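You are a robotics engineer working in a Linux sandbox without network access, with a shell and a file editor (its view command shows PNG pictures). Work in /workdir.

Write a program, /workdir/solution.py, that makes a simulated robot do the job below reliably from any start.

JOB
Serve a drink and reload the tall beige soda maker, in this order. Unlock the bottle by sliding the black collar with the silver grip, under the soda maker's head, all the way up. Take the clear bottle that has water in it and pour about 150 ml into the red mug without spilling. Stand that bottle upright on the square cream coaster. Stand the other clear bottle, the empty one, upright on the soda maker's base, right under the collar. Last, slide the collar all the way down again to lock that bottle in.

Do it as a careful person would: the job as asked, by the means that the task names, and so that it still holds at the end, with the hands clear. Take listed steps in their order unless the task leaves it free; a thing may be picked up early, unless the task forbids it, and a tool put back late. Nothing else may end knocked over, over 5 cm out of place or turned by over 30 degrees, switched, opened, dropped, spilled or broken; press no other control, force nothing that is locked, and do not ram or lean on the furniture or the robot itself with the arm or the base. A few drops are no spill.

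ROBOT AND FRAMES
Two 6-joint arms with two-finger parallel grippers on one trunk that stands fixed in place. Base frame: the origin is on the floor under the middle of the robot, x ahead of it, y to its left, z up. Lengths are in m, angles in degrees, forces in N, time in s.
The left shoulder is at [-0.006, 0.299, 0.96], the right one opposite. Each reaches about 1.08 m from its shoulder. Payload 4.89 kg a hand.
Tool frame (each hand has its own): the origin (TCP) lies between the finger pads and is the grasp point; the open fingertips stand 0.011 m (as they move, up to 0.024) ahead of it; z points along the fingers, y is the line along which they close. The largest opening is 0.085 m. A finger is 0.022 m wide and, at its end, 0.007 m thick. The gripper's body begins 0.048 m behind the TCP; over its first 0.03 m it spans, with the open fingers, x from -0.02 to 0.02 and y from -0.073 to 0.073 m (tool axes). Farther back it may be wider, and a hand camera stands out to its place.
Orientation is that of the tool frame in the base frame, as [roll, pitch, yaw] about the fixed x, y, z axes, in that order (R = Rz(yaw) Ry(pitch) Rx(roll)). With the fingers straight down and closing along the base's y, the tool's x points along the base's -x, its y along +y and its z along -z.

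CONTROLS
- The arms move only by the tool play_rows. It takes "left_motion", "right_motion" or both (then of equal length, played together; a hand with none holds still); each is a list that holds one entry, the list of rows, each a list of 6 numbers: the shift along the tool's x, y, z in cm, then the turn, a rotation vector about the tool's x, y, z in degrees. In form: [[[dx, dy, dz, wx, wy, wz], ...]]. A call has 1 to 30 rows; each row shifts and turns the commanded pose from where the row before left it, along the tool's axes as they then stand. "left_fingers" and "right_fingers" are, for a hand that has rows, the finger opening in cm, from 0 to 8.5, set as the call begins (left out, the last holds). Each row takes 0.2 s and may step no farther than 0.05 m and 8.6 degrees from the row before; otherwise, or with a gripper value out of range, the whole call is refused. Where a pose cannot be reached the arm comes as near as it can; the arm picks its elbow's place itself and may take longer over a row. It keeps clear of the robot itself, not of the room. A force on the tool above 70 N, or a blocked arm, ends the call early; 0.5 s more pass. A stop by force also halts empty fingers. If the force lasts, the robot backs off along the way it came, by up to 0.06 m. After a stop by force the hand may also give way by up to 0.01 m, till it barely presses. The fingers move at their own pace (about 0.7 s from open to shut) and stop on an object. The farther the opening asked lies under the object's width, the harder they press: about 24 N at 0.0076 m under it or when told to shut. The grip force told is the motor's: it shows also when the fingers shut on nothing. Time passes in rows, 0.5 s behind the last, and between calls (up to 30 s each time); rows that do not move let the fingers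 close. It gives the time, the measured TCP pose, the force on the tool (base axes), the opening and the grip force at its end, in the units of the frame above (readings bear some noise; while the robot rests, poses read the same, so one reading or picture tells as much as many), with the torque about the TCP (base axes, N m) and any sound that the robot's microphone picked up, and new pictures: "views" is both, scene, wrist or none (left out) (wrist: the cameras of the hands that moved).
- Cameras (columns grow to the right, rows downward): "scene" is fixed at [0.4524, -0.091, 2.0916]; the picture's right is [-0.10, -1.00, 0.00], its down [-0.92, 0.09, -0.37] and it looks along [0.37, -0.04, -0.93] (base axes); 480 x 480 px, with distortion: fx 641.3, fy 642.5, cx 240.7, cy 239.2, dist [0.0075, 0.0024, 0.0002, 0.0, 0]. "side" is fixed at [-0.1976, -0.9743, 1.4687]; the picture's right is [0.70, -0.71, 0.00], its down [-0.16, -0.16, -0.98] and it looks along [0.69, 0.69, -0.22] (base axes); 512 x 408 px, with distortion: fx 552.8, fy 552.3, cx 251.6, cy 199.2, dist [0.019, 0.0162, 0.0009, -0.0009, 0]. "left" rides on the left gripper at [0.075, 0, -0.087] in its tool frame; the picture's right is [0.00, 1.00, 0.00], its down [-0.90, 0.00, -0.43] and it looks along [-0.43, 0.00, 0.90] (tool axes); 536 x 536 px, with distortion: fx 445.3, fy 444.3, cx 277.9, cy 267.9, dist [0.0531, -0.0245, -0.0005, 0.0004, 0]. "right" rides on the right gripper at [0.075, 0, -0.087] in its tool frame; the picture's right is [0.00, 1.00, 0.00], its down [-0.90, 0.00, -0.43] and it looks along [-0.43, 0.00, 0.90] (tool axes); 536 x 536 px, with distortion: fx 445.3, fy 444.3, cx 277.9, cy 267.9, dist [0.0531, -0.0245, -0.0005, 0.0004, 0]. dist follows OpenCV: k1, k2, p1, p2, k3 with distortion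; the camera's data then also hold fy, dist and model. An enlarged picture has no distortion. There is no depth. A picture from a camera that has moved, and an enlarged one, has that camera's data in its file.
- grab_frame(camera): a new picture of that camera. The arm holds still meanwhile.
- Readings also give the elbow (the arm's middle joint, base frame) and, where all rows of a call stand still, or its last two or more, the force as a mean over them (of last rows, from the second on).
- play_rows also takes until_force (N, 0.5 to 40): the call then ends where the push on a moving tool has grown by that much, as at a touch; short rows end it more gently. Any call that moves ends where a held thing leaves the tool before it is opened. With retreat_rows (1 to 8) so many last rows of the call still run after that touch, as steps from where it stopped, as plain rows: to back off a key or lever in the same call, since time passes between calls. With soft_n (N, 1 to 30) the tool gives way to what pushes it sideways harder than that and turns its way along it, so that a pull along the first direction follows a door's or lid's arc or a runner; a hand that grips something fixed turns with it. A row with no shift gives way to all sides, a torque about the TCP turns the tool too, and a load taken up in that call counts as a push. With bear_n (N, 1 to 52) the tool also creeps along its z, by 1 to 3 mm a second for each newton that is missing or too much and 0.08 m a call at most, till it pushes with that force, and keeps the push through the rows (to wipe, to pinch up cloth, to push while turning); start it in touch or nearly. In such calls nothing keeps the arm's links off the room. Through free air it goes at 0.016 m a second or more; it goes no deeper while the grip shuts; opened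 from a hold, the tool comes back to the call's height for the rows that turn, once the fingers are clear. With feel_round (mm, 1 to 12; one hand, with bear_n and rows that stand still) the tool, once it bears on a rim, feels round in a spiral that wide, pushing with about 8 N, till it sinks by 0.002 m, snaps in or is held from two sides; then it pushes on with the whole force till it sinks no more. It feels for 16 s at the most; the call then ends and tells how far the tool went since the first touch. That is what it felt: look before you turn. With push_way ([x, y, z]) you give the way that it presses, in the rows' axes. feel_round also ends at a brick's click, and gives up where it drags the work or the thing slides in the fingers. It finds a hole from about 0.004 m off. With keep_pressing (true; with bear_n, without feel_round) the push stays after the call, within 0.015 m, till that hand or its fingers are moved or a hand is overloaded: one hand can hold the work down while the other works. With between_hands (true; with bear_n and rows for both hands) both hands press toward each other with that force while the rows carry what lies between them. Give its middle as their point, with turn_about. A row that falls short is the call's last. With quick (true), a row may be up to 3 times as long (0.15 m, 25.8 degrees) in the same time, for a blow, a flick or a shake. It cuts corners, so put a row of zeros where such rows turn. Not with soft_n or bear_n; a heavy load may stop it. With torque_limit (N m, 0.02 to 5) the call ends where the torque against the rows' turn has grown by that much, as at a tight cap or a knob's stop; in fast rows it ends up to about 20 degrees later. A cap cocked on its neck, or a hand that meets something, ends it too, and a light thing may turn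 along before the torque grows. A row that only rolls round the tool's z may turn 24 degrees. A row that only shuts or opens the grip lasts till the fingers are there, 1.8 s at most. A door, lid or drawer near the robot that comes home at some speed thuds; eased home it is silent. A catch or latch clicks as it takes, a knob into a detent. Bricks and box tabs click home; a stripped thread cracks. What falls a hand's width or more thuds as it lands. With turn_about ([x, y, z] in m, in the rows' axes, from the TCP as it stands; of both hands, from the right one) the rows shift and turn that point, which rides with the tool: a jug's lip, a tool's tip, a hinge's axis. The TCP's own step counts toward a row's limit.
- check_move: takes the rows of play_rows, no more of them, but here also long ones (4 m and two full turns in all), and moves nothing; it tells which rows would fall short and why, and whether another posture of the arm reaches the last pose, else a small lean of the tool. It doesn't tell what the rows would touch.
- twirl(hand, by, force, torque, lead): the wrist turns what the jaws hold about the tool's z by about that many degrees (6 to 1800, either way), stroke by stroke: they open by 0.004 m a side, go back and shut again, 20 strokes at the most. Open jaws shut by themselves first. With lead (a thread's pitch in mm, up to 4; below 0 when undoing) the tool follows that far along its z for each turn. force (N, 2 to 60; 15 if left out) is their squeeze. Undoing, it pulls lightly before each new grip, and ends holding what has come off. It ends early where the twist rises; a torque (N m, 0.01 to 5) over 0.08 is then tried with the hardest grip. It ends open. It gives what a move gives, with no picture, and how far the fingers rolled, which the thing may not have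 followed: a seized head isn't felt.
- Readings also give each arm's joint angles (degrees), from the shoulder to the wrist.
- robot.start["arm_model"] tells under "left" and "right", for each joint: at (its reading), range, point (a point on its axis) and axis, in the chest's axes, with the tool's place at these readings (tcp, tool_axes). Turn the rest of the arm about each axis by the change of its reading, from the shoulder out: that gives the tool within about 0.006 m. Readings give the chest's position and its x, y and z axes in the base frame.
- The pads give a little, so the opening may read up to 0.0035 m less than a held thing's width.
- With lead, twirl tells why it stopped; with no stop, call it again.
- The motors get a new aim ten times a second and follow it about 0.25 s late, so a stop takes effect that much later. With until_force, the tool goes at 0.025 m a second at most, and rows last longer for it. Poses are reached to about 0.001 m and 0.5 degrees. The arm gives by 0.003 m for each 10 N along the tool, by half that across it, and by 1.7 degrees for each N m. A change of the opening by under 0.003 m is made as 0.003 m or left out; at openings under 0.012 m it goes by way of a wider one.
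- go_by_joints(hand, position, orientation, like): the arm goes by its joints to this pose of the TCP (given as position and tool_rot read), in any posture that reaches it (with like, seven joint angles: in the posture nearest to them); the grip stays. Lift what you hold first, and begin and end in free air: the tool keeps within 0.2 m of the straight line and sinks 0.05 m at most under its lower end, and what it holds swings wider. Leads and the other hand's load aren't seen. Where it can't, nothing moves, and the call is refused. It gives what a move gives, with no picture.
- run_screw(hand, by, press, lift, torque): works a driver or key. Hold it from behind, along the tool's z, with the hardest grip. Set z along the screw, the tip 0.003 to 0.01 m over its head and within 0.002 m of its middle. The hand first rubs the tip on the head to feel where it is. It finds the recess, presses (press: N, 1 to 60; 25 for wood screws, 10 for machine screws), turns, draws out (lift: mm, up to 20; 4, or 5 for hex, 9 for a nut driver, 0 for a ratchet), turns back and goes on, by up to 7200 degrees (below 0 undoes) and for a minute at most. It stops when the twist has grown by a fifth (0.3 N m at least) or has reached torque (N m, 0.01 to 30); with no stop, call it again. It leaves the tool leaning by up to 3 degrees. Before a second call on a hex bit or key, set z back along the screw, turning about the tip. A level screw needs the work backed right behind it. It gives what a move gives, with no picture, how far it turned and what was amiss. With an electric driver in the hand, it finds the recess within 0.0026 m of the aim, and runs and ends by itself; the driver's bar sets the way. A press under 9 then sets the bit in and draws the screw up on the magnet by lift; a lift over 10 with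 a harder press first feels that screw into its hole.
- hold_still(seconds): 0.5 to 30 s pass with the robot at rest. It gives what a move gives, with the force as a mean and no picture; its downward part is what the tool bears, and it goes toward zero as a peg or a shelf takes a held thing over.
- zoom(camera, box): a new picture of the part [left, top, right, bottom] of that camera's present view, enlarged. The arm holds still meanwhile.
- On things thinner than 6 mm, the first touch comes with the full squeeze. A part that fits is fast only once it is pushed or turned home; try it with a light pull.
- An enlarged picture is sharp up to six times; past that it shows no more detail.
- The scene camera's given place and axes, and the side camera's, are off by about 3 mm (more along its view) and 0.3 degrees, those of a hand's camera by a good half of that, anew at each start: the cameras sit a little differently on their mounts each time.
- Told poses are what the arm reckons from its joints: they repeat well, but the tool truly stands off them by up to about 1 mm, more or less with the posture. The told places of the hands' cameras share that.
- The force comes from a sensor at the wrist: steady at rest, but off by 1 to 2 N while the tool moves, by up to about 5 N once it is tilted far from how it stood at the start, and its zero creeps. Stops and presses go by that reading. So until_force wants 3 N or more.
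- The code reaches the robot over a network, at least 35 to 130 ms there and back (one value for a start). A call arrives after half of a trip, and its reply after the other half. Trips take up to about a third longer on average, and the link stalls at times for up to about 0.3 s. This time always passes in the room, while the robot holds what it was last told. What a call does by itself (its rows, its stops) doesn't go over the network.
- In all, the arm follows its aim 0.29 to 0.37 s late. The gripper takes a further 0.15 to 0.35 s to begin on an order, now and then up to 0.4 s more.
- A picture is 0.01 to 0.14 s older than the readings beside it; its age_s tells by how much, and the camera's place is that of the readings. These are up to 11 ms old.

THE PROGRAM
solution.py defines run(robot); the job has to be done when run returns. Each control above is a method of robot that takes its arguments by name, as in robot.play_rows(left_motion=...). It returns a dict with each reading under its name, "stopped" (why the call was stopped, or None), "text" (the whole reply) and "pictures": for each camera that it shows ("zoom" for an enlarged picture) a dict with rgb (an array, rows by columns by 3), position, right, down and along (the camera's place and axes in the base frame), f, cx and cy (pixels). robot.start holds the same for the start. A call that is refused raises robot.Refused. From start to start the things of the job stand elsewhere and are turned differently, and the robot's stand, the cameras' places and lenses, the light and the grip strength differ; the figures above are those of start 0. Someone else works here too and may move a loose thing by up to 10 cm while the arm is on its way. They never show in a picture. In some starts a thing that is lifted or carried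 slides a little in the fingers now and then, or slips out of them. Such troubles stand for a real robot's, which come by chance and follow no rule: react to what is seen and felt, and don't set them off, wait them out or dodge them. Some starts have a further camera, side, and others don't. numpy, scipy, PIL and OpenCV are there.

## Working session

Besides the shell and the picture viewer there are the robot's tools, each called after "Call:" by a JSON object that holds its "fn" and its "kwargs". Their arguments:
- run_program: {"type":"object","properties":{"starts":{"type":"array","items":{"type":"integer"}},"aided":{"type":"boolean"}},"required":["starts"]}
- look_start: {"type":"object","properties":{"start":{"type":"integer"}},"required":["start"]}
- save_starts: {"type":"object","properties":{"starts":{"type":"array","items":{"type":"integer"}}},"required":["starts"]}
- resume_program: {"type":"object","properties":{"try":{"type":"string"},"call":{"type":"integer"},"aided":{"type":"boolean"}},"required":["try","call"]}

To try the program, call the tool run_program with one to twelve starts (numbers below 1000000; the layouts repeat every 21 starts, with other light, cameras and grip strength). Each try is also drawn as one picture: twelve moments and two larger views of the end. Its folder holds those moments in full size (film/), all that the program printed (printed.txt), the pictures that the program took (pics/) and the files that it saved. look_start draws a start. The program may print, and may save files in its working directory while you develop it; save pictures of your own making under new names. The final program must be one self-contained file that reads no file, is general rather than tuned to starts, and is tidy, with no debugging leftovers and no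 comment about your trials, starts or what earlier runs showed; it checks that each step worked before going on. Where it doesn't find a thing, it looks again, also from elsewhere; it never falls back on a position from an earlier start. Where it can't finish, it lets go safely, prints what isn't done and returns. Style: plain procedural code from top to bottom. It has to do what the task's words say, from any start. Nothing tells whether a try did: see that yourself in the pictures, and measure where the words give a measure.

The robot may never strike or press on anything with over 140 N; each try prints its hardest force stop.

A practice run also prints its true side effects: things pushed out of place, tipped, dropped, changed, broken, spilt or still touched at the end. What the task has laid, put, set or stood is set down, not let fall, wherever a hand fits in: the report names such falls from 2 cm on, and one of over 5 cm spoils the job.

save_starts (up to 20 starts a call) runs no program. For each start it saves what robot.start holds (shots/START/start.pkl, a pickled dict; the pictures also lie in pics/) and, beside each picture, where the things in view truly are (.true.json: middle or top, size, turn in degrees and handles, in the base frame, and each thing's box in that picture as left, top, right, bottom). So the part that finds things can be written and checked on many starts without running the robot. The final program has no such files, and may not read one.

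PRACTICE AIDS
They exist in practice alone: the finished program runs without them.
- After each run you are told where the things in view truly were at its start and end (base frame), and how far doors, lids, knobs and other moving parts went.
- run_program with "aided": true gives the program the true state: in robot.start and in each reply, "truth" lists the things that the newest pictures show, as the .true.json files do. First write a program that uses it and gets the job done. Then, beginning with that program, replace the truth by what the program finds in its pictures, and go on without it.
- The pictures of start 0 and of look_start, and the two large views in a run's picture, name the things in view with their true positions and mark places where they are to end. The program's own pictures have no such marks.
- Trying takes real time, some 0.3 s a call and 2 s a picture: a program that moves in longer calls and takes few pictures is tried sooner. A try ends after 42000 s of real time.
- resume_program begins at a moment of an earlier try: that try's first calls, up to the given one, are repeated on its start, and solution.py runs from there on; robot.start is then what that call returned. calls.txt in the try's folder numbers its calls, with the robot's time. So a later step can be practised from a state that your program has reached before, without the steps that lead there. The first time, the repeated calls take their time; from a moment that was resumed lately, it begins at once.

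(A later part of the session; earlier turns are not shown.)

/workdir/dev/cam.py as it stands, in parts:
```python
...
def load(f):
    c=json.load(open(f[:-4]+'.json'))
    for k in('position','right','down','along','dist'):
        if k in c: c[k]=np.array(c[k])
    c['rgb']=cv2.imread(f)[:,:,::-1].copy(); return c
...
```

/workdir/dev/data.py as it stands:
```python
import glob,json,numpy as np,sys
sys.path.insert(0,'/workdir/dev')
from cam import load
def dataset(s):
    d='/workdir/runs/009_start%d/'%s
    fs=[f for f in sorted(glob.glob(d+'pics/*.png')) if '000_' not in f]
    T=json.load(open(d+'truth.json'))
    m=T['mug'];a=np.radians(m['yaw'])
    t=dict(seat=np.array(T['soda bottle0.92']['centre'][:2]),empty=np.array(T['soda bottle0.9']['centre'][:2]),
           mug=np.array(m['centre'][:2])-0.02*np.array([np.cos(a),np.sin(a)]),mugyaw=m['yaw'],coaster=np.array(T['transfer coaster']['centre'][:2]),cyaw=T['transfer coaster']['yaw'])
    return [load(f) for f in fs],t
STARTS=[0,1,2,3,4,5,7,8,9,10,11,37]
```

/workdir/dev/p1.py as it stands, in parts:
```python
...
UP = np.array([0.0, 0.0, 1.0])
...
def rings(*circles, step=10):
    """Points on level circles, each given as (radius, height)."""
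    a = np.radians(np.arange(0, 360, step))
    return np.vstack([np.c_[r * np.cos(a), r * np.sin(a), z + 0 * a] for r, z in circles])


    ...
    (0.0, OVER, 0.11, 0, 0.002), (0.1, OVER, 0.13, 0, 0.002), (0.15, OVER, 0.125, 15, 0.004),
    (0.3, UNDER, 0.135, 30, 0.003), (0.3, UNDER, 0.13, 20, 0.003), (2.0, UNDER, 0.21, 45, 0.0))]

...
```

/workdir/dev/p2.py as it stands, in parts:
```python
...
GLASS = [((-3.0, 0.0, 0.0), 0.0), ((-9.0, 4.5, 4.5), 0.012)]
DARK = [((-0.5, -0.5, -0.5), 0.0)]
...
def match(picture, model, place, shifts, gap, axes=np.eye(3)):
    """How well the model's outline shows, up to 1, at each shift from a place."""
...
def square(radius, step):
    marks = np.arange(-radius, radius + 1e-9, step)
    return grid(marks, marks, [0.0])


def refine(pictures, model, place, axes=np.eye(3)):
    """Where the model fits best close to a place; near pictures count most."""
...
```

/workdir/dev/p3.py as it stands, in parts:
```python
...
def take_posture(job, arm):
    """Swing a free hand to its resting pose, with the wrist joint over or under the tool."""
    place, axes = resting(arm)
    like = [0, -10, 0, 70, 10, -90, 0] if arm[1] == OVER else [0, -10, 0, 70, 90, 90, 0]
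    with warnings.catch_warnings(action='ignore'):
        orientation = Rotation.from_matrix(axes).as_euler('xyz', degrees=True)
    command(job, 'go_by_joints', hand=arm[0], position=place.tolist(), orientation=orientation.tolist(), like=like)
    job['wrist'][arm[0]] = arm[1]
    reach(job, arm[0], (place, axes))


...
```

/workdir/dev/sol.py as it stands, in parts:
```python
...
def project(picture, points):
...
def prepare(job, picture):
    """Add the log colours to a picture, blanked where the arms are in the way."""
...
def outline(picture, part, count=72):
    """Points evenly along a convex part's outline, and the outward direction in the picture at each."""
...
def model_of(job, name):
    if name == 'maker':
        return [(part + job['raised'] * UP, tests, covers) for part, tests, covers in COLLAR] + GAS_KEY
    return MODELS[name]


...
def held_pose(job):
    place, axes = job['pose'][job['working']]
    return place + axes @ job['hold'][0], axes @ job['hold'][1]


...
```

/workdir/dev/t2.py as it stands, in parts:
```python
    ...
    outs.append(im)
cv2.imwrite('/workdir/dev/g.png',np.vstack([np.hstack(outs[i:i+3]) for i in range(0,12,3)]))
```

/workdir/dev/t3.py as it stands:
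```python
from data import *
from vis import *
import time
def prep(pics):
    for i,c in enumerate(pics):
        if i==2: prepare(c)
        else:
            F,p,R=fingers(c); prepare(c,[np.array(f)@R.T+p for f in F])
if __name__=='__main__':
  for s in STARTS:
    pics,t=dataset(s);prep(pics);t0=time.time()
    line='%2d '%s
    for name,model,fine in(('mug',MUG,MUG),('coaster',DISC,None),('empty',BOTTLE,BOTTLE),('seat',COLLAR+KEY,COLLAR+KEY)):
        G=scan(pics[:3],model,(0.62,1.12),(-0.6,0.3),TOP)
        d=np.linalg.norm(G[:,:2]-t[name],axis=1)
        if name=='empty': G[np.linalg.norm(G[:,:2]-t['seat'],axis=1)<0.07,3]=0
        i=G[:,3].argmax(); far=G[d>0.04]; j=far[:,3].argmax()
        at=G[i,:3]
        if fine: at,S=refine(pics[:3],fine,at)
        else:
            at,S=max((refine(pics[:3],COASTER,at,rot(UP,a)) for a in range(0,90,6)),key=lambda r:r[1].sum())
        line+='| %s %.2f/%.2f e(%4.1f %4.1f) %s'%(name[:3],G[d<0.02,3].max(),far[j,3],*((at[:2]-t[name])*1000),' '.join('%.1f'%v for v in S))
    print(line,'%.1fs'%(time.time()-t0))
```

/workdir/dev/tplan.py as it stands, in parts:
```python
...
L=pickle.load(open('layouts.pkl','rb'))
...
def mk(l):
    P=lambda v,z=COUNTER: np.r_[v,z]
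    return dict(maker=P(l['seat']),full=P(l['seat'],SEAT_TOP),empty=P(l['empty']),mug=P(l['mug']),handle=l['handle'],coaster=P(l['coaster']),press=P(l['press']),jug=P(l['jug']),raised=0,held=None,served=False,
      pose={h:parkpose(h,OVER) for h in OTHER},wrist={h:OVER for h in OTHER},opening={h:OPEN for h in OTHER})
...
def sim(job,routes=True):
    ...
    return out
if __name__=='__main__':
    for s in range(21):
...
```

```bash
        name = t['name']
        if name == 'soda bottle':
            c = np.array(t['centre'])
            if 'full' not in T and abs(t['foot_top_z'][0] - 0.92) < 0.003: name = 'full'
            elif 'empty' not in T and abs(t['foot_top_z'][0] - 0.9) < 0.003: name = 'empty'
            elif job['held']:
                o = 'empty' if job['held'] == 'full' else 'full'
                name = o if o in T and np.linalg.norm(c - T[o]['centre']) < np.linalg.norm(c - held_pose(job)[0] - 0.11 * UP) else job['held']
            else:
                name = min(('full', 'empty'), key=lambda k: np.linalg.norm(c[:2] - (job[k][:2] if k in job else np.array(T[k]['centre'][:2]) if k in T else 9)))
        old = T.get(name)
        T[name] = t
        if old and name != job['held'] and name != 'bottle collar' and old.get('_free', True):
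            a, b = (np.array(x.get('centre', x.get('top'))) for x in (old, t))
            if np.linalg.norm(a - b) > 0.004: print('   !! MOVED', name, a, b, old.get('yaw'), t.get('yaw'), 'call', DBG['n'])
        t['_free'] = name != job['held']
    if reply.get('stopped'): print('   call', DBG['n'], 'stopped:', reply['stopped'])
    for k, v in reply.items():
        if 'sound' in k or 'heard' in k: print('   call', DBG['n'], k, v)
def dbg_truth(job, name):
    T = DBG['truth']
    try:
        if name == 'mug':
            return np.r_[T['mug']['centre'][:2], 0.9] - 0.02 * ahead(T['mug']['yaw'])
        if name == 'coaster': return np.r_[T['transfer coaster']['centre'][:2], 0.9]
        if name == 'maker': return np.r_[T['bottle collar']['centre'][:2], 0.9] + [0.017, 0, 0]
        if name == 'collar': return round(46 - 1000 * T['bottle collar']['now'], 1)
        if name == 'offset': return ((dbg_truth(job, 'maker') - dbg_truth(job, 'empty'))[:2] * 1000).round(1)
        return np.r_[T[name]['centre'][:2], T[name]['foot_top_z'][0]]
    except KeyError:
        return None
def dbg_found(job, name, pictures, score, place, axes):
    DBG['last'] = '%-7s #%d score %.2f [%s]' % (name, DBG['n'], score, ' '.join('%.2f' % match(p, model_of(job, name), place, np.zeros((1, 3)), 0.005, axes)[0] for p in pictures))
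    if score < ENOUGH[name]: print('   NOT FOUND', DBG['last'], place.round(3), dbg_truth(job, name))
def dbg_place(job, name, place, distance):
    t = dbg_truth(job, name)
    e = (place[:2].round(3),) if t is None else ('err', ((place - t)[:2] * 1000).round(1), 'kept', ((job[name] - t)[:2] * 1000).round(1))
    h = ('handle', job['handle'], DBG['truth'].get('mug', {}).get('yaw')) if name == 'mug' else ()
    print('  ', DBG['last'], 'd %.2f' % distance, *e, *h)
def dbg_hold(job, pictures, change, score):
    t = DBG['truth'].get(job['held']); foot, axes = held_pose(job); e = ''
    if t: e = 'true', (axes.T @ (np.array(t['centre']) - foot - 0.1115 * axes[:, 2]) * 1000).round(1).tolist(), 'tilt', t['tilt'], 'mine %.1f' % np.degrees(np.arccos(min(1, axes[2, 2])))
    print('   hold #%d' % DBG['n'], (change * [1000, 1000, 1000, 1]).round(1), 'score %.2f' % score, 'w', job['opening'][job['working']], *e)
def dbg_collar(job, hand, way, free):
    r = DBG['calls'][-1][2]
    print('   collar z %.1f F %.1f' % (1000 * (job['pose'][hand][0][2] - way[1][0][2]), force_up(r, hand) - free), r[hand + '_contact_force'][:2], r[hand + '_grip_width'])
def dbg_end(job):
    print('calls', DBG['n'], 'looks', len(DBG['looks']), 't', [c[2]['t'] for c in DBG['calls'] if 't' in c[2]][-1], 'cpu %.0f' % time.process_time())
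    pickle.dump(DBG, open('dbg.pkl', 'wb'))
E
cat > build.sh <<'E'
#!/bin/bash
cd /workdir/dev
if [ "$1" = final ]; then cat p1.py p2.py p3.py | grep -v '#DBG' > ../solution.py; else cat p1.py p2.py p3.py dbg.py > ../solution.py; fi
cat p1.py p2.py p3.py dbg.py > sol.py
python -c "import ast;ast.parse(open('/workdir/solution.py').read())"
E
chmod +x build.sh; ./build.sh
cat > t8.py <<'E'
from sol import *
from kin import ik
for h in OTHER:
    for w in (OVER,UNDER):
        p,R=resting((h,w)); print(h,w,ik(h,p,R,w==OVER).round(0),arm_balls((h,w),p[None],R[None],OPEN)[2])
print([round(float(tilt_that_keeps(v)),1) for v in (600,550,490,400,370,305,250,200,150,100)])
E
python t8.py; timeout 500 python tplan.py | cut -c1-250 | grep -E "ASIDE|FAIL|SPOT|H5"
```

```text
left 1 [  9.  -7.   0.  63. -62. -79.  -6.] [0.06288845]
left -1 [ 14. -11.   0.  71.  85.  87.  -6.] [0.1397828]
right 1 [  26.    1.    0.   55.  -67. -117.   17.] [0.08537109]
right -1 [ 16. -10.   0.  68.  81.  99.  20.] [0.13164526]
[73.4, 76.2, 78.7, 81.9, 83.0, 85.2, 87.1, 88.8, 90.8, 92.8]
10  col l0/0 0.6[1] | f l H0 -15 0.7[1] SPOT[ 0.69 -0.02] 0 0.4[1][1] | f r H0 0 0.4[1] pour 0/1 0.6[1] set 0 0.6[1][2] | e r H4 0 1.1[1] set 22 0.7[1][1] col l0/0 1.0[1] 6s
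18  col l0/0 0.5[1] | f l H0 0 0.6[1] pour -52/-1 0.5[2] set 0 0.6[2][1] | e r H5 37 1.4[2] SPOT[0.69 0.06] 22 0.4[2][1] | e l H0 0 0.4[1] set -15 0.6[1][1] col l0/0 0.9[1] 10s
```

```bash
cd /workdir/dev; sed -i 's/(2.0, UNDER, 0.21, 45, 0.0)/(4.0, UNDER, 0.21, 45, 0.0)/' p1.py; sed -i 's/like = \[0, -10, 0, 70, 10, -90, 0\] if arm\[1\] == OVER else \[0, -10, 0, 70, 90, 90, 0\]/like = [15, -5, 0, 60, -65, -90, 0] if arm[1] == OVER else [15, -10, 0, 70, 85, 90, 0]/' p3.py; ./build.sh; python - <<'E'
from tplan import *
print(sim(mk(L[18])))
E
```

```text
 col l0/0 0.5[1] ASIDE[0.69 0.12] | f r H0 30 0.9[1] pour 30/1 0.5[1] set 0 0.6[1][1] | e l H0 0 0.4[1] set -15 0.6[1][1] col l0/0 0.9[1]
```

Call:
{"fn": "run_program", "kwargs": {"starts": [6], "aided": true}}

```text
start 6: the program ran to its end; ended at 119 s after 69 calls; force stops 0; side effects: soda bottle is still touched; picture: runs/010_start6/film.png
truly, at the start (base frame, m): bottle collar middle [0.968, 0.097, 1.159], slid to 0.046 (shut 0.0, open 0.046); soda bottle middle [0.985, 0.097, 1.031], turned 0.0 degrees; mug middle [0.764, -0.028, 0.942], turned -150.0 degrees; transfer coaster middle [0.703, 0.142, 0.902], turned 111.0 degrees; soda bottle middle [0.93, -0.114, 1.011], turned 86.0 degrees; soda maker seat top [0.985, 0.097, 0.921], turned -90.0 degrees
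truly, at the end (base frame, m): bottle collar middle [0.968, 0.097, 1.205], slid to 0.0001 (shut 0.0, open 0.046); soda bottle middle [0.463, 0.17, 1.4], turned -14.0 degrees; mug middle [0.764, -0.028, 0.942], turned -150.0 degrees; transfer coaster middle [0.703, 0.142, 0.902], turned 111.0 degrees; soda bottle middle [0.93, -0.114, 1.011], turned 86.0 degrees; soda maker seat top [0.985, 0.097, 0.921], turned -90.0 degrees
truly, parts that move: bottle collar slides from 0 (shut) to 46 (open) mm: 46 at the start, -0 to 46 on the way, 0.1 at the end; soda maker gas key slides from 0 (shut) to 8 (open) mm: -0 at the start, -0 to -0 on the way, -0 at the end; citrus press lever turns from 0 (shut) to 60 (open) degrees: -0 at the start, -0 to -0 on the way, -0 at the end; coffee mill crank turns from 0 (shut) to 360 (open) degrees: -0 at the start, -0 to -0 on the way, -0 at the end; baking counter first fourth drawer slides from 0 (shut) to 432 (open) mm: 0 at the start, 0 to 0 on the way, 0 at the end
 MOVED glass [ 1.005 -0.3    0.958] [1.17 0.38 1.18] 0.0 0.0 call 54
   !! MOVED glass [1.17 0.38 1.18] [ 1.005 -0.3    0.958] 0.0 0.0 call 54
   !! MOVED glass [ 1.005 -0.3    0.958] [1.17 0.38 1.18] 0.0 0.0 call 55
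   !! MOVED glass [1.17 0.38 1.18] [ 1.005 -0.3    0.958] 0.0 0.0 call 55
   !! MOVED glass [ 1.005 -0.3    0.958] [1.17 0.38 1.18] 0.0 0.0 call 56
   !! MOVED glass [1.17 0.38 1.18] [ 1.005 -0.3    0.958] 0.0 0.0 call 56
   !! MOVED glass [ 1.005 -0.3    0.958] [1.17 0.38 1.18] 0.0 0.0 call 57
   !! MOVED glass [1.17 0.38 1.18] [ 1.005 -0.3    0.958] 0.0 0.0 call 57
   !! MOVED glass [ 1.005 -0.3    0.958] [1.17 0.38 1.18] 0.0 0.0 call 58
   !! MOVED glass [1.17 0.38 1.18] [ 1.005 -0.3    0.958] 0.0 0.0 call 58
   !! MOVED glass [ 1.005 -0.3    0.958] [1.17 0.38 1.18] 0.0 0.0 call 59
   !! MOVED glass [1.17 0.38 1.18] [ 1.005 -0.3    0.958] 0.0 0.0 call 59
   !! MOVED glass [ 1.005 -0.3    0.958] [1.17 0.38 1.18] 0.0 0.0 call 60
   !! MOVED glass [1.17 0.38 1.18] [ 1.005 -0.3    0.958] 0.0 0.0 call 60
   hold #60 [ 1.6 -0.3 -0.5  0.7] score 0.62 w 0.0784 true [1.8, -0.3, 0.4] tilt 0 mine 0.1
   !! MOVED glass [ 1.005 -0.3    0.958] [1.17 0.38 1.18] 0.0 0.0 call 61
   !! MOVED glass [1.17 0.38 1.18] [ 1.005 -0.3    0.958] 0.0 0.0 call 62
   !! MOVED orange half [ 0.93  -0.425  0.919] [ 1.015 -0.425  0.919] 0.0 0.0 call 62
pour 0.0 -1
   !! MOVED orange half [ 1.015 -0.425  0.919] [ 0.93  -0.425  0.919] 0.0 0.0 call 63
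   !! MOVED orange half [ 0.93  -0.425  0.919] [ 1.015 -0.425  0.919] 0.0 0.0 call 63
   !! MOVED orange half [ 1.015 -0.425  0.919] [ 0.93  -0.425  0.919] 0.0 0.0 call 64
   !! MOVED orange half [ 0.93  -0.425  0.919] [ 1.015 -0.425  0.919] 0.0 0.0 call 64
Stopped: the right hand fell short of its pose. Not done: pour the drink; stand the bottle on the coaster; stand the empty bottle under the collar; lock it in.
   !! MOVED orange half [ 1.015 -0.425  0.919] [ 0.93  -0.425  0.919] 0.0 0.0 call 65
   !! MOVED orange half [ 0.93  -0.425  0.919] [ 1.015 -0.425  0.919] 0.0 0.0 call 65
stand full None -7.5
   !! MOVED orange half [ 1.015 -0.425  0.919] [ 0.93  -0.425  0.919] 0.0 0.0 call 66
   !! MOVED orange half [ 0.93  -0.425  0.919] [ 1.015 -0.425  0.919] 0.0 0.0 call 66
   !! MOVED orange half [ 1.015 -0.425  0.919] [ 0.93  -0.425  0.919] 0.0 0.0 call 67
   !! MOVED orange half [ 0.93  -0.425  0.919] [ 1.015 -0.425  0.919] 0.0 0.0 call 67
While clearing up: the right hand fell short of its pose
calls 69 looks 21 t 119.0 cpu 14
```

```bash
cd /workdir; grep -v "MOVED \(glass\|orange\)" runs/010_start6/printed.txt; cd dev; python - <<'E'
import pickle,numpy as np
D=pickle.load(open('../runs/010_start6/dbg.pkl','rb'))
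for k,t in D['truth'].items(): print(k,{a:b for a,b in t.items() if a not in('box','name','_free')})
for c in D['calls'][61:67]:
    a=c[1];r=c[2];print(c[0],[(k,np.sum(v[0],0).round(1),len(v[0])) for k,v in a.items() if 'motion' in k],r['text'][:200],r['right_position'],r['right_tool_rot'],r['right_joint angles'])
E
```

```text
   maker   #7 score 0.97 [0.37 0.26 0.33] d 0.84 err [4.7 1.2] kept [4.7 1.2]
   mug     #7 score 2.19 [0.67 0.83 0.70] d 0.73 err [ 0.5 -0.5] kept [ 0.5 -0.5] handle 210.0 -150.0
   coaster #7 score 2.05 [0.92 0.24 0.90] d 0.67 err [ 3.8 -0.5] kept [ 3.8 -0.5]
   empty   #7 score 1.31 [0.39 0.30 0.63] d 0.80 err [2.3 0.5] kept [2.3 0.5]
   press   #7 score 1.64 [0.79 0.85 0.00] d 0.85 [ 1.    -0.298]
   jug     #7 score 0.63 [0.02 0.60 0.00] d 0.76 [ 0.766 -0.5  ]
   maker   #12 score 1.56 [0.39 0.70 0.31] d 0.35 err [0.2 1.8] kept [0.2 1.8]
   collar z 0.1 F 0.2 [0.4, 0.6] 0.0095
   collar z 44.4 F -15.1 [1.9, 1.1] 0.0095
   collar z 46.7 F -15.8 [2.4, 1.6] 0.0095
   collar z 46.4 F -12.7 [0.5, 0.8] 0.0095
   collar z 46.1 F -4.5 [0.9, -0.2] 0.0095
   collar height 50.0 46.0
   maker   #32 score 1.24 [0.25 0.48 0.35] d 0.39 err [1.  2.1] kept [1.  2.1]
   collar z -2.2 F -0.3 [-4.8, -0.7] 0.0101
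   collar z -2.2 F -0.3 [-7.0, 0.6] 0.0095
   !! MOVED soda maker gas key [1.004 0.097 1.306] [1.    0.097 1.304] None None call 40
   collar height 49.5 46.0
   maker   #46 score 1.24 [0.26 0.47 0.36] d 0.39 err [1.5 1.5] kept [1.5 1.5]
take full ('left', 1) [0] -7.5 None
   full    #52 score 1.07 [0.24 0.61 0.07] d 0.25 err [-1.2 -0.3] kept [-1.2 -0.3]
   hold #60 [ 1.6 -0.3 -0.5  0.7] score 0.62 w 0.0784 true [1.8, -0.3, 0.4] tilt 0 mine 0.1
pour 0.0 -1
Stopped: the right hand fell short of its pose. Not done: pour the drink; stand the bottle on the coaster; stand the empty bottle under the collar; lock it in.
stand full None -7.5
While clearing up: the right hand fell short of its pose
calls 69 looks 21 t 119.0 cpu 14
bottle collar {'centre': [0.968, 0.097, 1.205], 'handles': [[0.927, 0.097, 1.21]], 'moves': 'slides', 'axis': [0.0, 0.0, -1.0], 'now': 0.0001, 'shut_open': [0.0, 0.046]}
full {'centre': [0.464, 0.169, 1.399], 'size': [0.08, 0.076, 0.223], 'yaw': -14.0, 'tilt': 28, 'foot_top_z': [1.28, 1.519]}
mug {'centre': [0.764, -0.028, 0.942], 'size': [0.116, 0.076, 0.085], 'yaw': -150.0, 'tilt': 0, 'foot_top_z': [0.9, 0.985]}
transfer coaster {'centre': [0.703, 0.142, 0.902], 'size': [0.09, 0.09, 0.005], 'yaw': 111.0, 'tilt': 0, 'foot_top_z': [0.9, 0.905]}
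empty {'centre': [0.93, -0.114, 1.011], 'size': [0.08, 0.076, 0.223], 'yaw': 86.0, 'tilt': 0, 'foot_top_z': [0.9, 1.123]}
soda maker seat {'top': [0.985, 0.097, 0.921], 'size': [0.084, 0.084], 'yaw': -90.0}
soda maker gas key {'centre': [1.0, 0.097, 1.304], 'handles': [[1.0, 0.097, 1.31]], 'moves': 'slides', 'axis': [0.0, 0.0, -1.0], 'now': -0.0, 'shut_open': [0.0, 0.008]}
soda maker {'centre': [1.03, 0.097, 1.1], 'size': [0.12, 0.22, 0.4], 'yaw': -90.0, 'tilt': 0, 'foot_top_z': [0.9, 1.3]}
citrus press lever {'centre': [1.012, -0.3, 1.208], 'handles': [[0.97, -0.3, 1.315]], 'moves': 'turns', 'axis': [0.0, -1.0, 0.0], 'pivot': [1.09, -0.3, 1.13], 'now': -0.0, 'shut_open': [0.0, 60.0]}
coffee mill crank {'centre': [1.091, 0.38, 1.224], 'handles': [[1.075, 0.38, 1.2]], 'moves': 'turns', 'axis': [1.0, 0.0, 0.0], 'pivot': [1.138, 0.38, 1.285], 'now': -0.0, 'shut_open': [0.0, 360.0]}
glass {'centre': [1.005, -0.3, 0.958], 'size': [0.072, 0.068, 0.085], 'yaw': 0.0, 'tilt': 0, 'foot_top_z': [0.915, 1.0]}
spice jar {'centre': [1.145, -0.051, 1.542], 'size': [0.044, 0.044, 0.085], 'yaw': -82.0, 'tilt': 0, 'foot_top_z': [1.5, 1.585]}
baking counter first fourth drawer {'centre': [0.845, -0.075, 0.736], 'handles': [[0.597, -0.075, 0.795]], 'moves': 'slides', 'axis': [-1.0, 0.0, 0.0], 'now': 0.0, 'shut_open': [0.0, 0.432]}
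citrus press {'centre': [1.005, -0.3, 1.022], 'size': [0.16, 0.25, 0.245], 'yaw': -90.0, 'tilt': 0, 'foot_top_z': [0.9, 1.145]}
orange half {'centre': [1.015, -0.425, 0.919], 'size': [0.074, 0.074, 0.038], 'yaw': 0.0, 'tilt': 0, 'foot_top_z': [0.9, 0.938]}
milk jug {'centre': [0.749, -0.511, 0.963], 'size': [0.14, 0.091, 0.126], 'yaw': -160.0, 'tilt': 0, 'foot_top_z': [0.9, 1.026]}
play_rows [('left_motion', array([-2.7, 20.2, -4.5,  7.6,  0.1,  0.1]), 9)] t: 103.5
left_position: [0.7805, -0.1163, 1.1227]
left_tool_rot: [-61.6, -89.8, -118.2]
left_contact_force: [0.8, 0.4, -6.7]
left_moment: [0.06, -0.06, -0.07]
left_grip_width: 0.0784
left_grip_force:  [0.4601, -0.1999, 1.3998] [-179.6, -71.4, 32.7] [-11.4, -15.2, 0.0, 75.0, -55.4, -48.4, -17.2]
play_rows [('right_motion', array([  0. ,   0. ,  -0. ,  -6.4, -13.4,   2.9]), 5)] t: 105.3
left_position: [0.7806, -0.1161, 1.1225]
left_tool_rot: [-64.8, -89.8, -115.1]
left_contact_force: [0.5, 0.4, -7.0]
left_moment: [0.06, -0.1, -0.08]
left_grip_width: 0.0784
left_grip_force: 3 [0.4605, -0.1989, 1.3974] [-180.0, -60.9, 27.5] [-2.8, -8.8, 0.0, 64.8, -66.7, -63.9, -15.8]
play_rows [('right_motion', array([ 0.2,  0.1, -0.2, -1.3, -2.9,  0.8]), 2)] t: 106.6
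left_position: [0.7805, -0.1162, 1.1225]
left_tool_rot: [-64.2, -89.8, -115.7]
left_contact_force: [0.9, 0.5, -6.7]
left_moment: [0.05, -0.07, -0.11]
left_grip_width: 0.0784
left_grip_force:  [0.4603, -0.1976, 1.3963] [179.9, -60.4, 26.7] [-1.6, -8.5, 0.0, 64.4, -66.8, -65.7, -14.9]
play_rows [('left_motion', array([-6.7, 12.8, -8.6, -7.6, -0.1, -0.2]), 8)] t: 109.0
left_position: [0.6881, -0.2402, 1.0555]
left_tool_rot: [89.3, -90.0, 83.4]
left_contact_force: [0.9, 0.0, -6.4]
left_moment: [0.03, 0.0, -0.05]
left_grip_width: 0.0784
left_grip_force: 35.3
 [0.4603, -0.1979, 1.3963] [180.0, -60.4, 26.6] [-1.7, -8.5, 0.0, 64.4, -66.8, -65.7, -14.9]
play_rows [('right_motion', array([  0.3,   0.2,  -0.3, -29.1,  -7.3,  19.2]), 9)] t: 110.6
left_position: [0.688, -0.24, 1.0552]
left_tool_rot: [-99.1, -89.9, -88.3]
left_contact_force: [0.4, 0.2, -6.4]
left_moment: [0.03, 0.0, -0.07]
left_grip_width: 0.0784
left_grip_force: 35.4
l [0.4604, -0.1986, 1.3961] [-179.7, -58.9, 14.4] [9.3, -6.1, 0.0, 61.3, -66.0, -85.3, -2.6]
play_rows [('right_motion', array([  0.3,   0.1,  -0.3, -19. ,  -5.9,  12.7]), 6)] t: 112.0
left_position: [0.6881, -0.2401, 1.0552]
left_tool_rot: [-98.0, -89.9, -89.4]
left_contact_force: [0.6, 0.3, -5.9]
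left_moment: [0.04, 0.08, -0.09]
left_grip_width: 0.0784
left_grip_force: 35 [0.4609, -0.1989, 1.3931] [-178.8, -58.2, 7.1] [14.8, -4.2, 0.0, 59.8, -66.3, -95.4, 4.0]
```

```bash
cd /workdir/dev; ls ../runs/010_start6/pics | grep png | tr '\n' ' '; cat > rp.py <<'E'
import pickle,glob,re,sys,json,builtins
import sol
from sol import *
from cam import load
print=builtins.print
np.set_printoptions(precision=3,suppress=True,linewidth=200)
def looks(run):
    d=glob.glob('/workdir/runs/%s'%run)[0]
    D=pickle.load(open(d+'/dbg.pkl','rb'))
    fs=[f for f in sorted(glob.glob(d+'/pics/*.png')) if '/000_' not in f]
    out={}
    for (n,cam,job,truth),f in zip(D['looks'],fs):
        out[n]=(f,cam,job,truth)
    return out,D
def pic(L,n):
    f,cam,job,truth=L[n]; return prepare(job,load(f))
def draw(p,items=(),gain=1.3):
    im=np.clip(p['rgb'][:,:,::-1]*gain,0,255).astype(np.uint8).copy()
    im[np.isnan(p['log'][...,0])]//=2; im[np.isnan(p['log'][...,0]),0]+=60
    for model,place,axes in items:
        for part,_,_ in model:
            q,_=outline(p,part@axes.T+place,40)
            for u in project(p,q): cv2.circle(im,(int(round(u[0])),int(round(u[1]))),1,(0,255,255),-1)
    return im
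def sheet(ims,n=4,S=400,out='/workdir/dev/g.png',labels=None):
    o=[]
    for i,im in enumerate(ims):
        sc=S/max(im.shape[:2]); im=cv2.resize(im,None,fx=sc,fy=sc,interpolation=cv2.INTER_AREA if sc<1 else cv2.INTER_CUBIC)
        z=np.zeros((S,S,3),np.uint8); z[:im.shape[0],:im.shape[1]]=im[:S,:S]
        if labels: cv2.putText(z,str(labels[i]),(5,18),0,0.55,(0,255,0),2)
        o.append(z)
    while len(o)%n: o.append(np.zeros_like(o[0]))
    cv2.imwrite(out,np.vstack([np.hstack(o[i:i+n]) for i in range(0,len(o),n)]))
I=np.eye(3)
def show(run,ns,n=4,S=400):
    L,D=looks(run);ims=[]
    for k in ns:
        job=L[k][2];it=[]
        for name in('maker','mug','full','empty'):
            if name in job: it.append((model_of(job,name),*(held_pose(job) if name==job['held'] else (job[name],I))))
        ims.append(draw(pic(L,k),it))
    sheet(ims,n,S,labels=['%d %s'%(k,L[k][1]) for k in ns])
if __name__=='__main__':
    if len(sys.argv)==2: print({k:v[1][0] for k,v in looks(sys.argv[1])[0].items()})
    else: show(sys.argv[1],[int(a) for a in sys.argv[2:]],*( (3,536) if len(sys.argv)<=8 else (4,400)))
E
python rp.py 010_start6; python rp.py 010_start6 10 30 31 50 59 60
```

```text
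000_left.png 000_right.png 000_scene.png 000_side.png 007_left.png 008_right.png 009_scene.png 013_left.png 014_right.png 015_scene.png 034_left.png 035_right.png 037_left.png 038_right.png 039_scene.png 051_left.png 052_right.png 053_left.png 055_right.png 056_scene.png 061_left.png 062_right.png 063_scene.png 072_left.png 073_right.png {5: 'l', 6: 'r', 7: 's', 10: 'l', 11: 'r', 12: 's', 27: 'l', 28: 'r', 30: 'l', 31: 'r', 32: 's', 42: 'l', 43: 'r', 44: 'l', 45: 'r', 46: 's', 50: 'l', 51: 'r', 52: 's', 59: 'l', 60: 'r'}
```

View /workdir/dev/g.png

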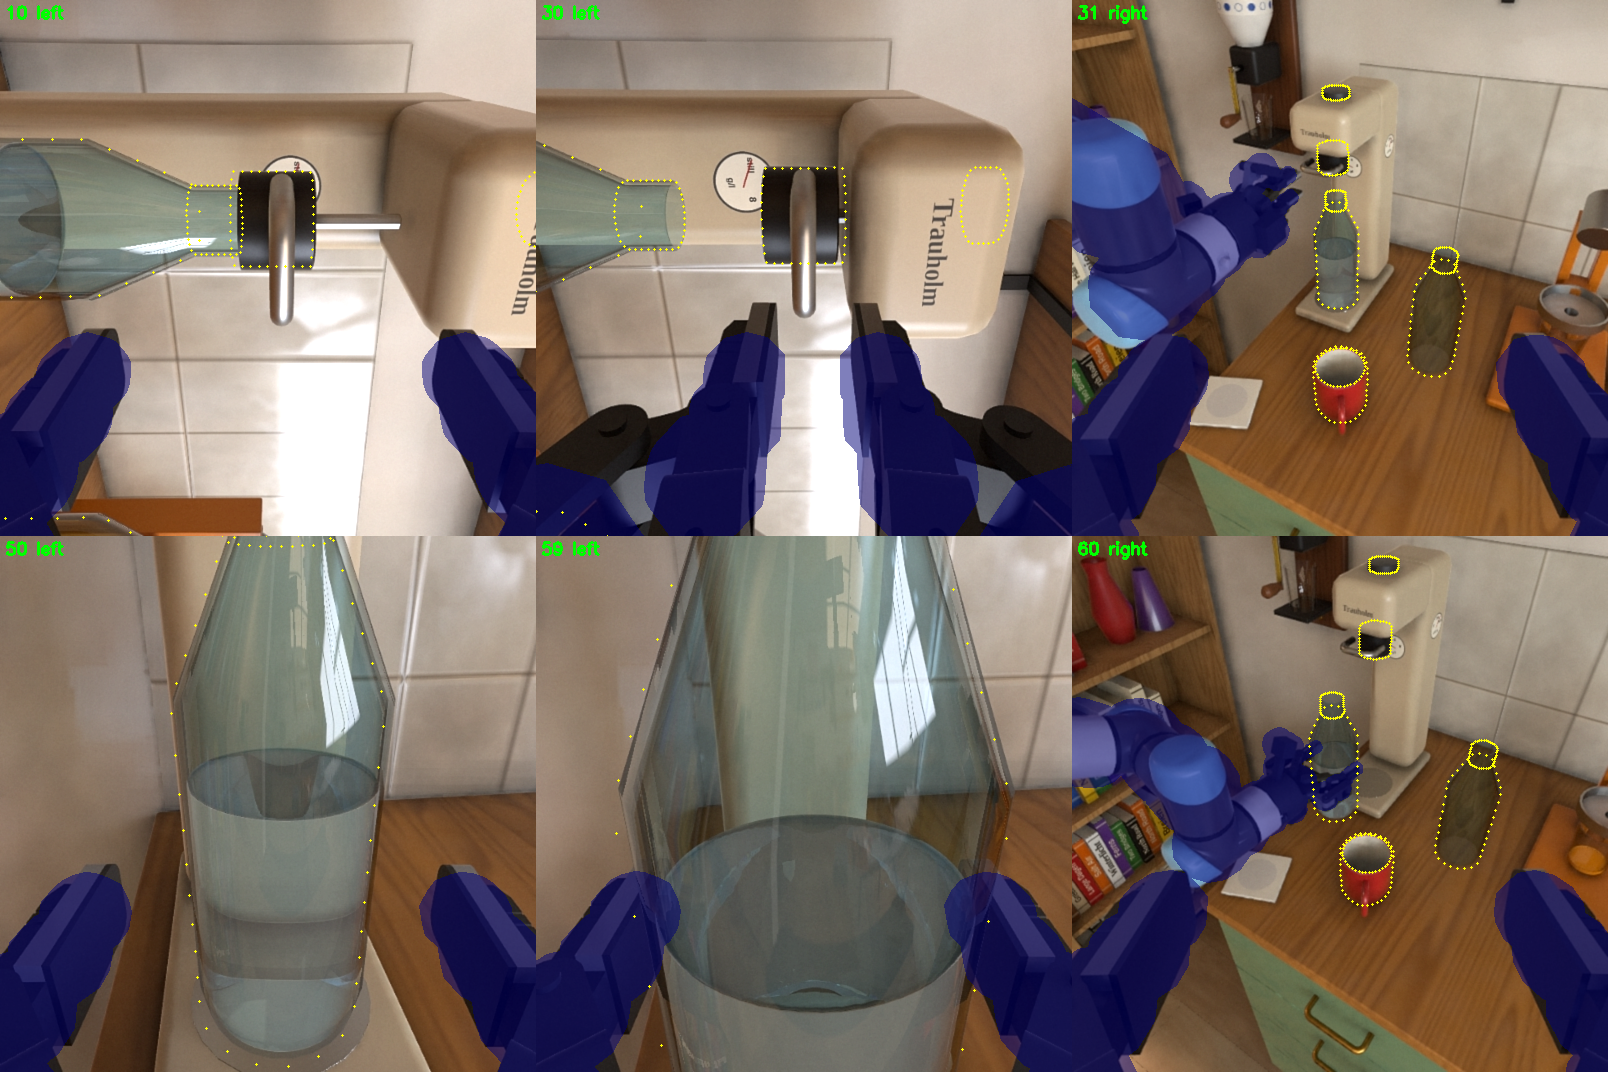

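```bash
cd /workdir/dev; cat > t9.py <<'E'
from rp import *
from data import dataset,STARTS
import t3
sets=[]
for s in STARTS:
    pics,t=dataset(s);t3.prep(pics)
    for p in pics:
        p['dist']=np.array(p['dist'])
    sets.append((pics,t))
def fit(mk,x0,items,gap,names):
    x=np.array(x0,float)
    places=[pl for _,pl in items]
    for it in range(3):
        places=[refine([p],mk(x),pl) for (p,_),pl in zip(items,places)]
        for i in range(len(x)):
            c=x[i]+np.arange(-0.003,0.0031,0.0005) if it<2 else x[i]+np.arange(-0.001,0.0011,0.00025)
            sc=[np.mean([match(p,mk(np.r_[x[:i],v,x[i+1:]]),pl,square(0.0005,0.0005),gap).max() for (p,_),pl in zip(items,places)]) for v in c]
            x[i]=c[np.argmax(sc)]
        print(dict(zip(names,x.round(4).tolist())),max(sc))
    e=np.array([pl-t for (_,t),pl in zip(items,places)])[:,:2]*1000
    print('err mean',e.mean(0),'sd',e.std(0),'max',abs(e).max(0))
items=[(P[k],np.r_[t['seat'],0.9]) for P,t in sets for k in(3,4)]
fit(lambda x:[(rings((x[0],x[1]),(x[0],x[2])),DARK,[])],[0.024,0.244,0.279],items,0.001,['r','z0','z1'])
def bottle(x):
    B=rings((x[0],0),(x[1],x[2]),(x[1],x[3]),(x[4],x[5]));N=rings((x[4],x[5]),(x[4],x[6]));return [(B,GLASS,[N]),(N,GLASS,[B])]
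items=[(P[5],np.r_[t['empty'],0.9]) for P,t in sets]
fit(bottle,[0.036,0.039,0.008,0.15,0.0175,0.2,0.223],items,0.0012,['rfoot','r','zf','zs','rn','zn','top'])
E
python t9.py
```

```text
{'r': 0.0245, 'z0': 0.247, 'z1': 0.2775} 0.567822843630154
{'r': 0.0245, 'z0': 0.249, 'z1': 0.277} 0.6441865253164345
{'r': 0.025, 'z0': 0.2492, 'z1': 0.2765} 0.6677584113872213
err mean [9.775 1.037] sd [4.767 4.702] max [16.8  8.7]
{'rfoot': 0.036, 'r': 0.04, 'zf': 0.011, 'zs': 0.15, 'rn': 0.018, 'zn': 0.201, 'top': 0.2235} 0.43010474605009513
{'rfoot': 0.036, 'r': 0.04, 'zf': 0.014, 'zs': 0.15, 'rn': 0.018, 'zn': 0.201, 'top': 0.2235} 0.43294693874432855
{'rfoot': 0.0355, 'r': 0.0402, 'zf': 0.0148, 'zs': 0.1498, 'rn': 0.018, 'zn': 0.2, 'top': 0.2235} 0.43551161774344765
err mean [4.625 1.8  ] sd [2.745 1.573] max [9.  4.2]
```

```bash
cd /workdir/dev; python - <<'E'
s=open('t9.py').read()
a=s.index("def fit(");b=s.index("items=[(P[k]")
s=s[:a]+'''def fit(mk,x0,items,gap,names):
    X=[]
    for p,pl in items:
        x=np.array(x0,float); side=np.cross(UP,pl-p['position']);side/=np.linalg.norm(side); sh=np.outer(np.arange(-0.004,0.0041,0.0003),side)
        for it in range(2):
            for i in range(len(x)):
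                c=x[i]+np.arange(-0.004,0.0041,0.0005)*(1 if it==0 else 0.5)
                x[i]=c[np.argmax([match(p,mk(np.r_[x[:i],v,x[i+1:]]),pl,sh,gap).max() for v in c])]
        X.append(x)
    X=np.array(X)*1000;print(names,np.median(X,0),X.std(0))
'''+s[b:]
open('t9.py','w').write(s)
E
python t9.py
```

```text
['r', 'z0', 'z1'] [ 24.25  246.375 280.5  ] [0.812 2.953 1.524]
['rfoot', 'r', 'zf', 'zs', 'rn', 'zn', 'top'] [ 34.125  39.25   13.625 152.625  17.5   199.5   225.5  ] [2.431 0.33  3.317 1.971 0.426 2.688 1.447]
```

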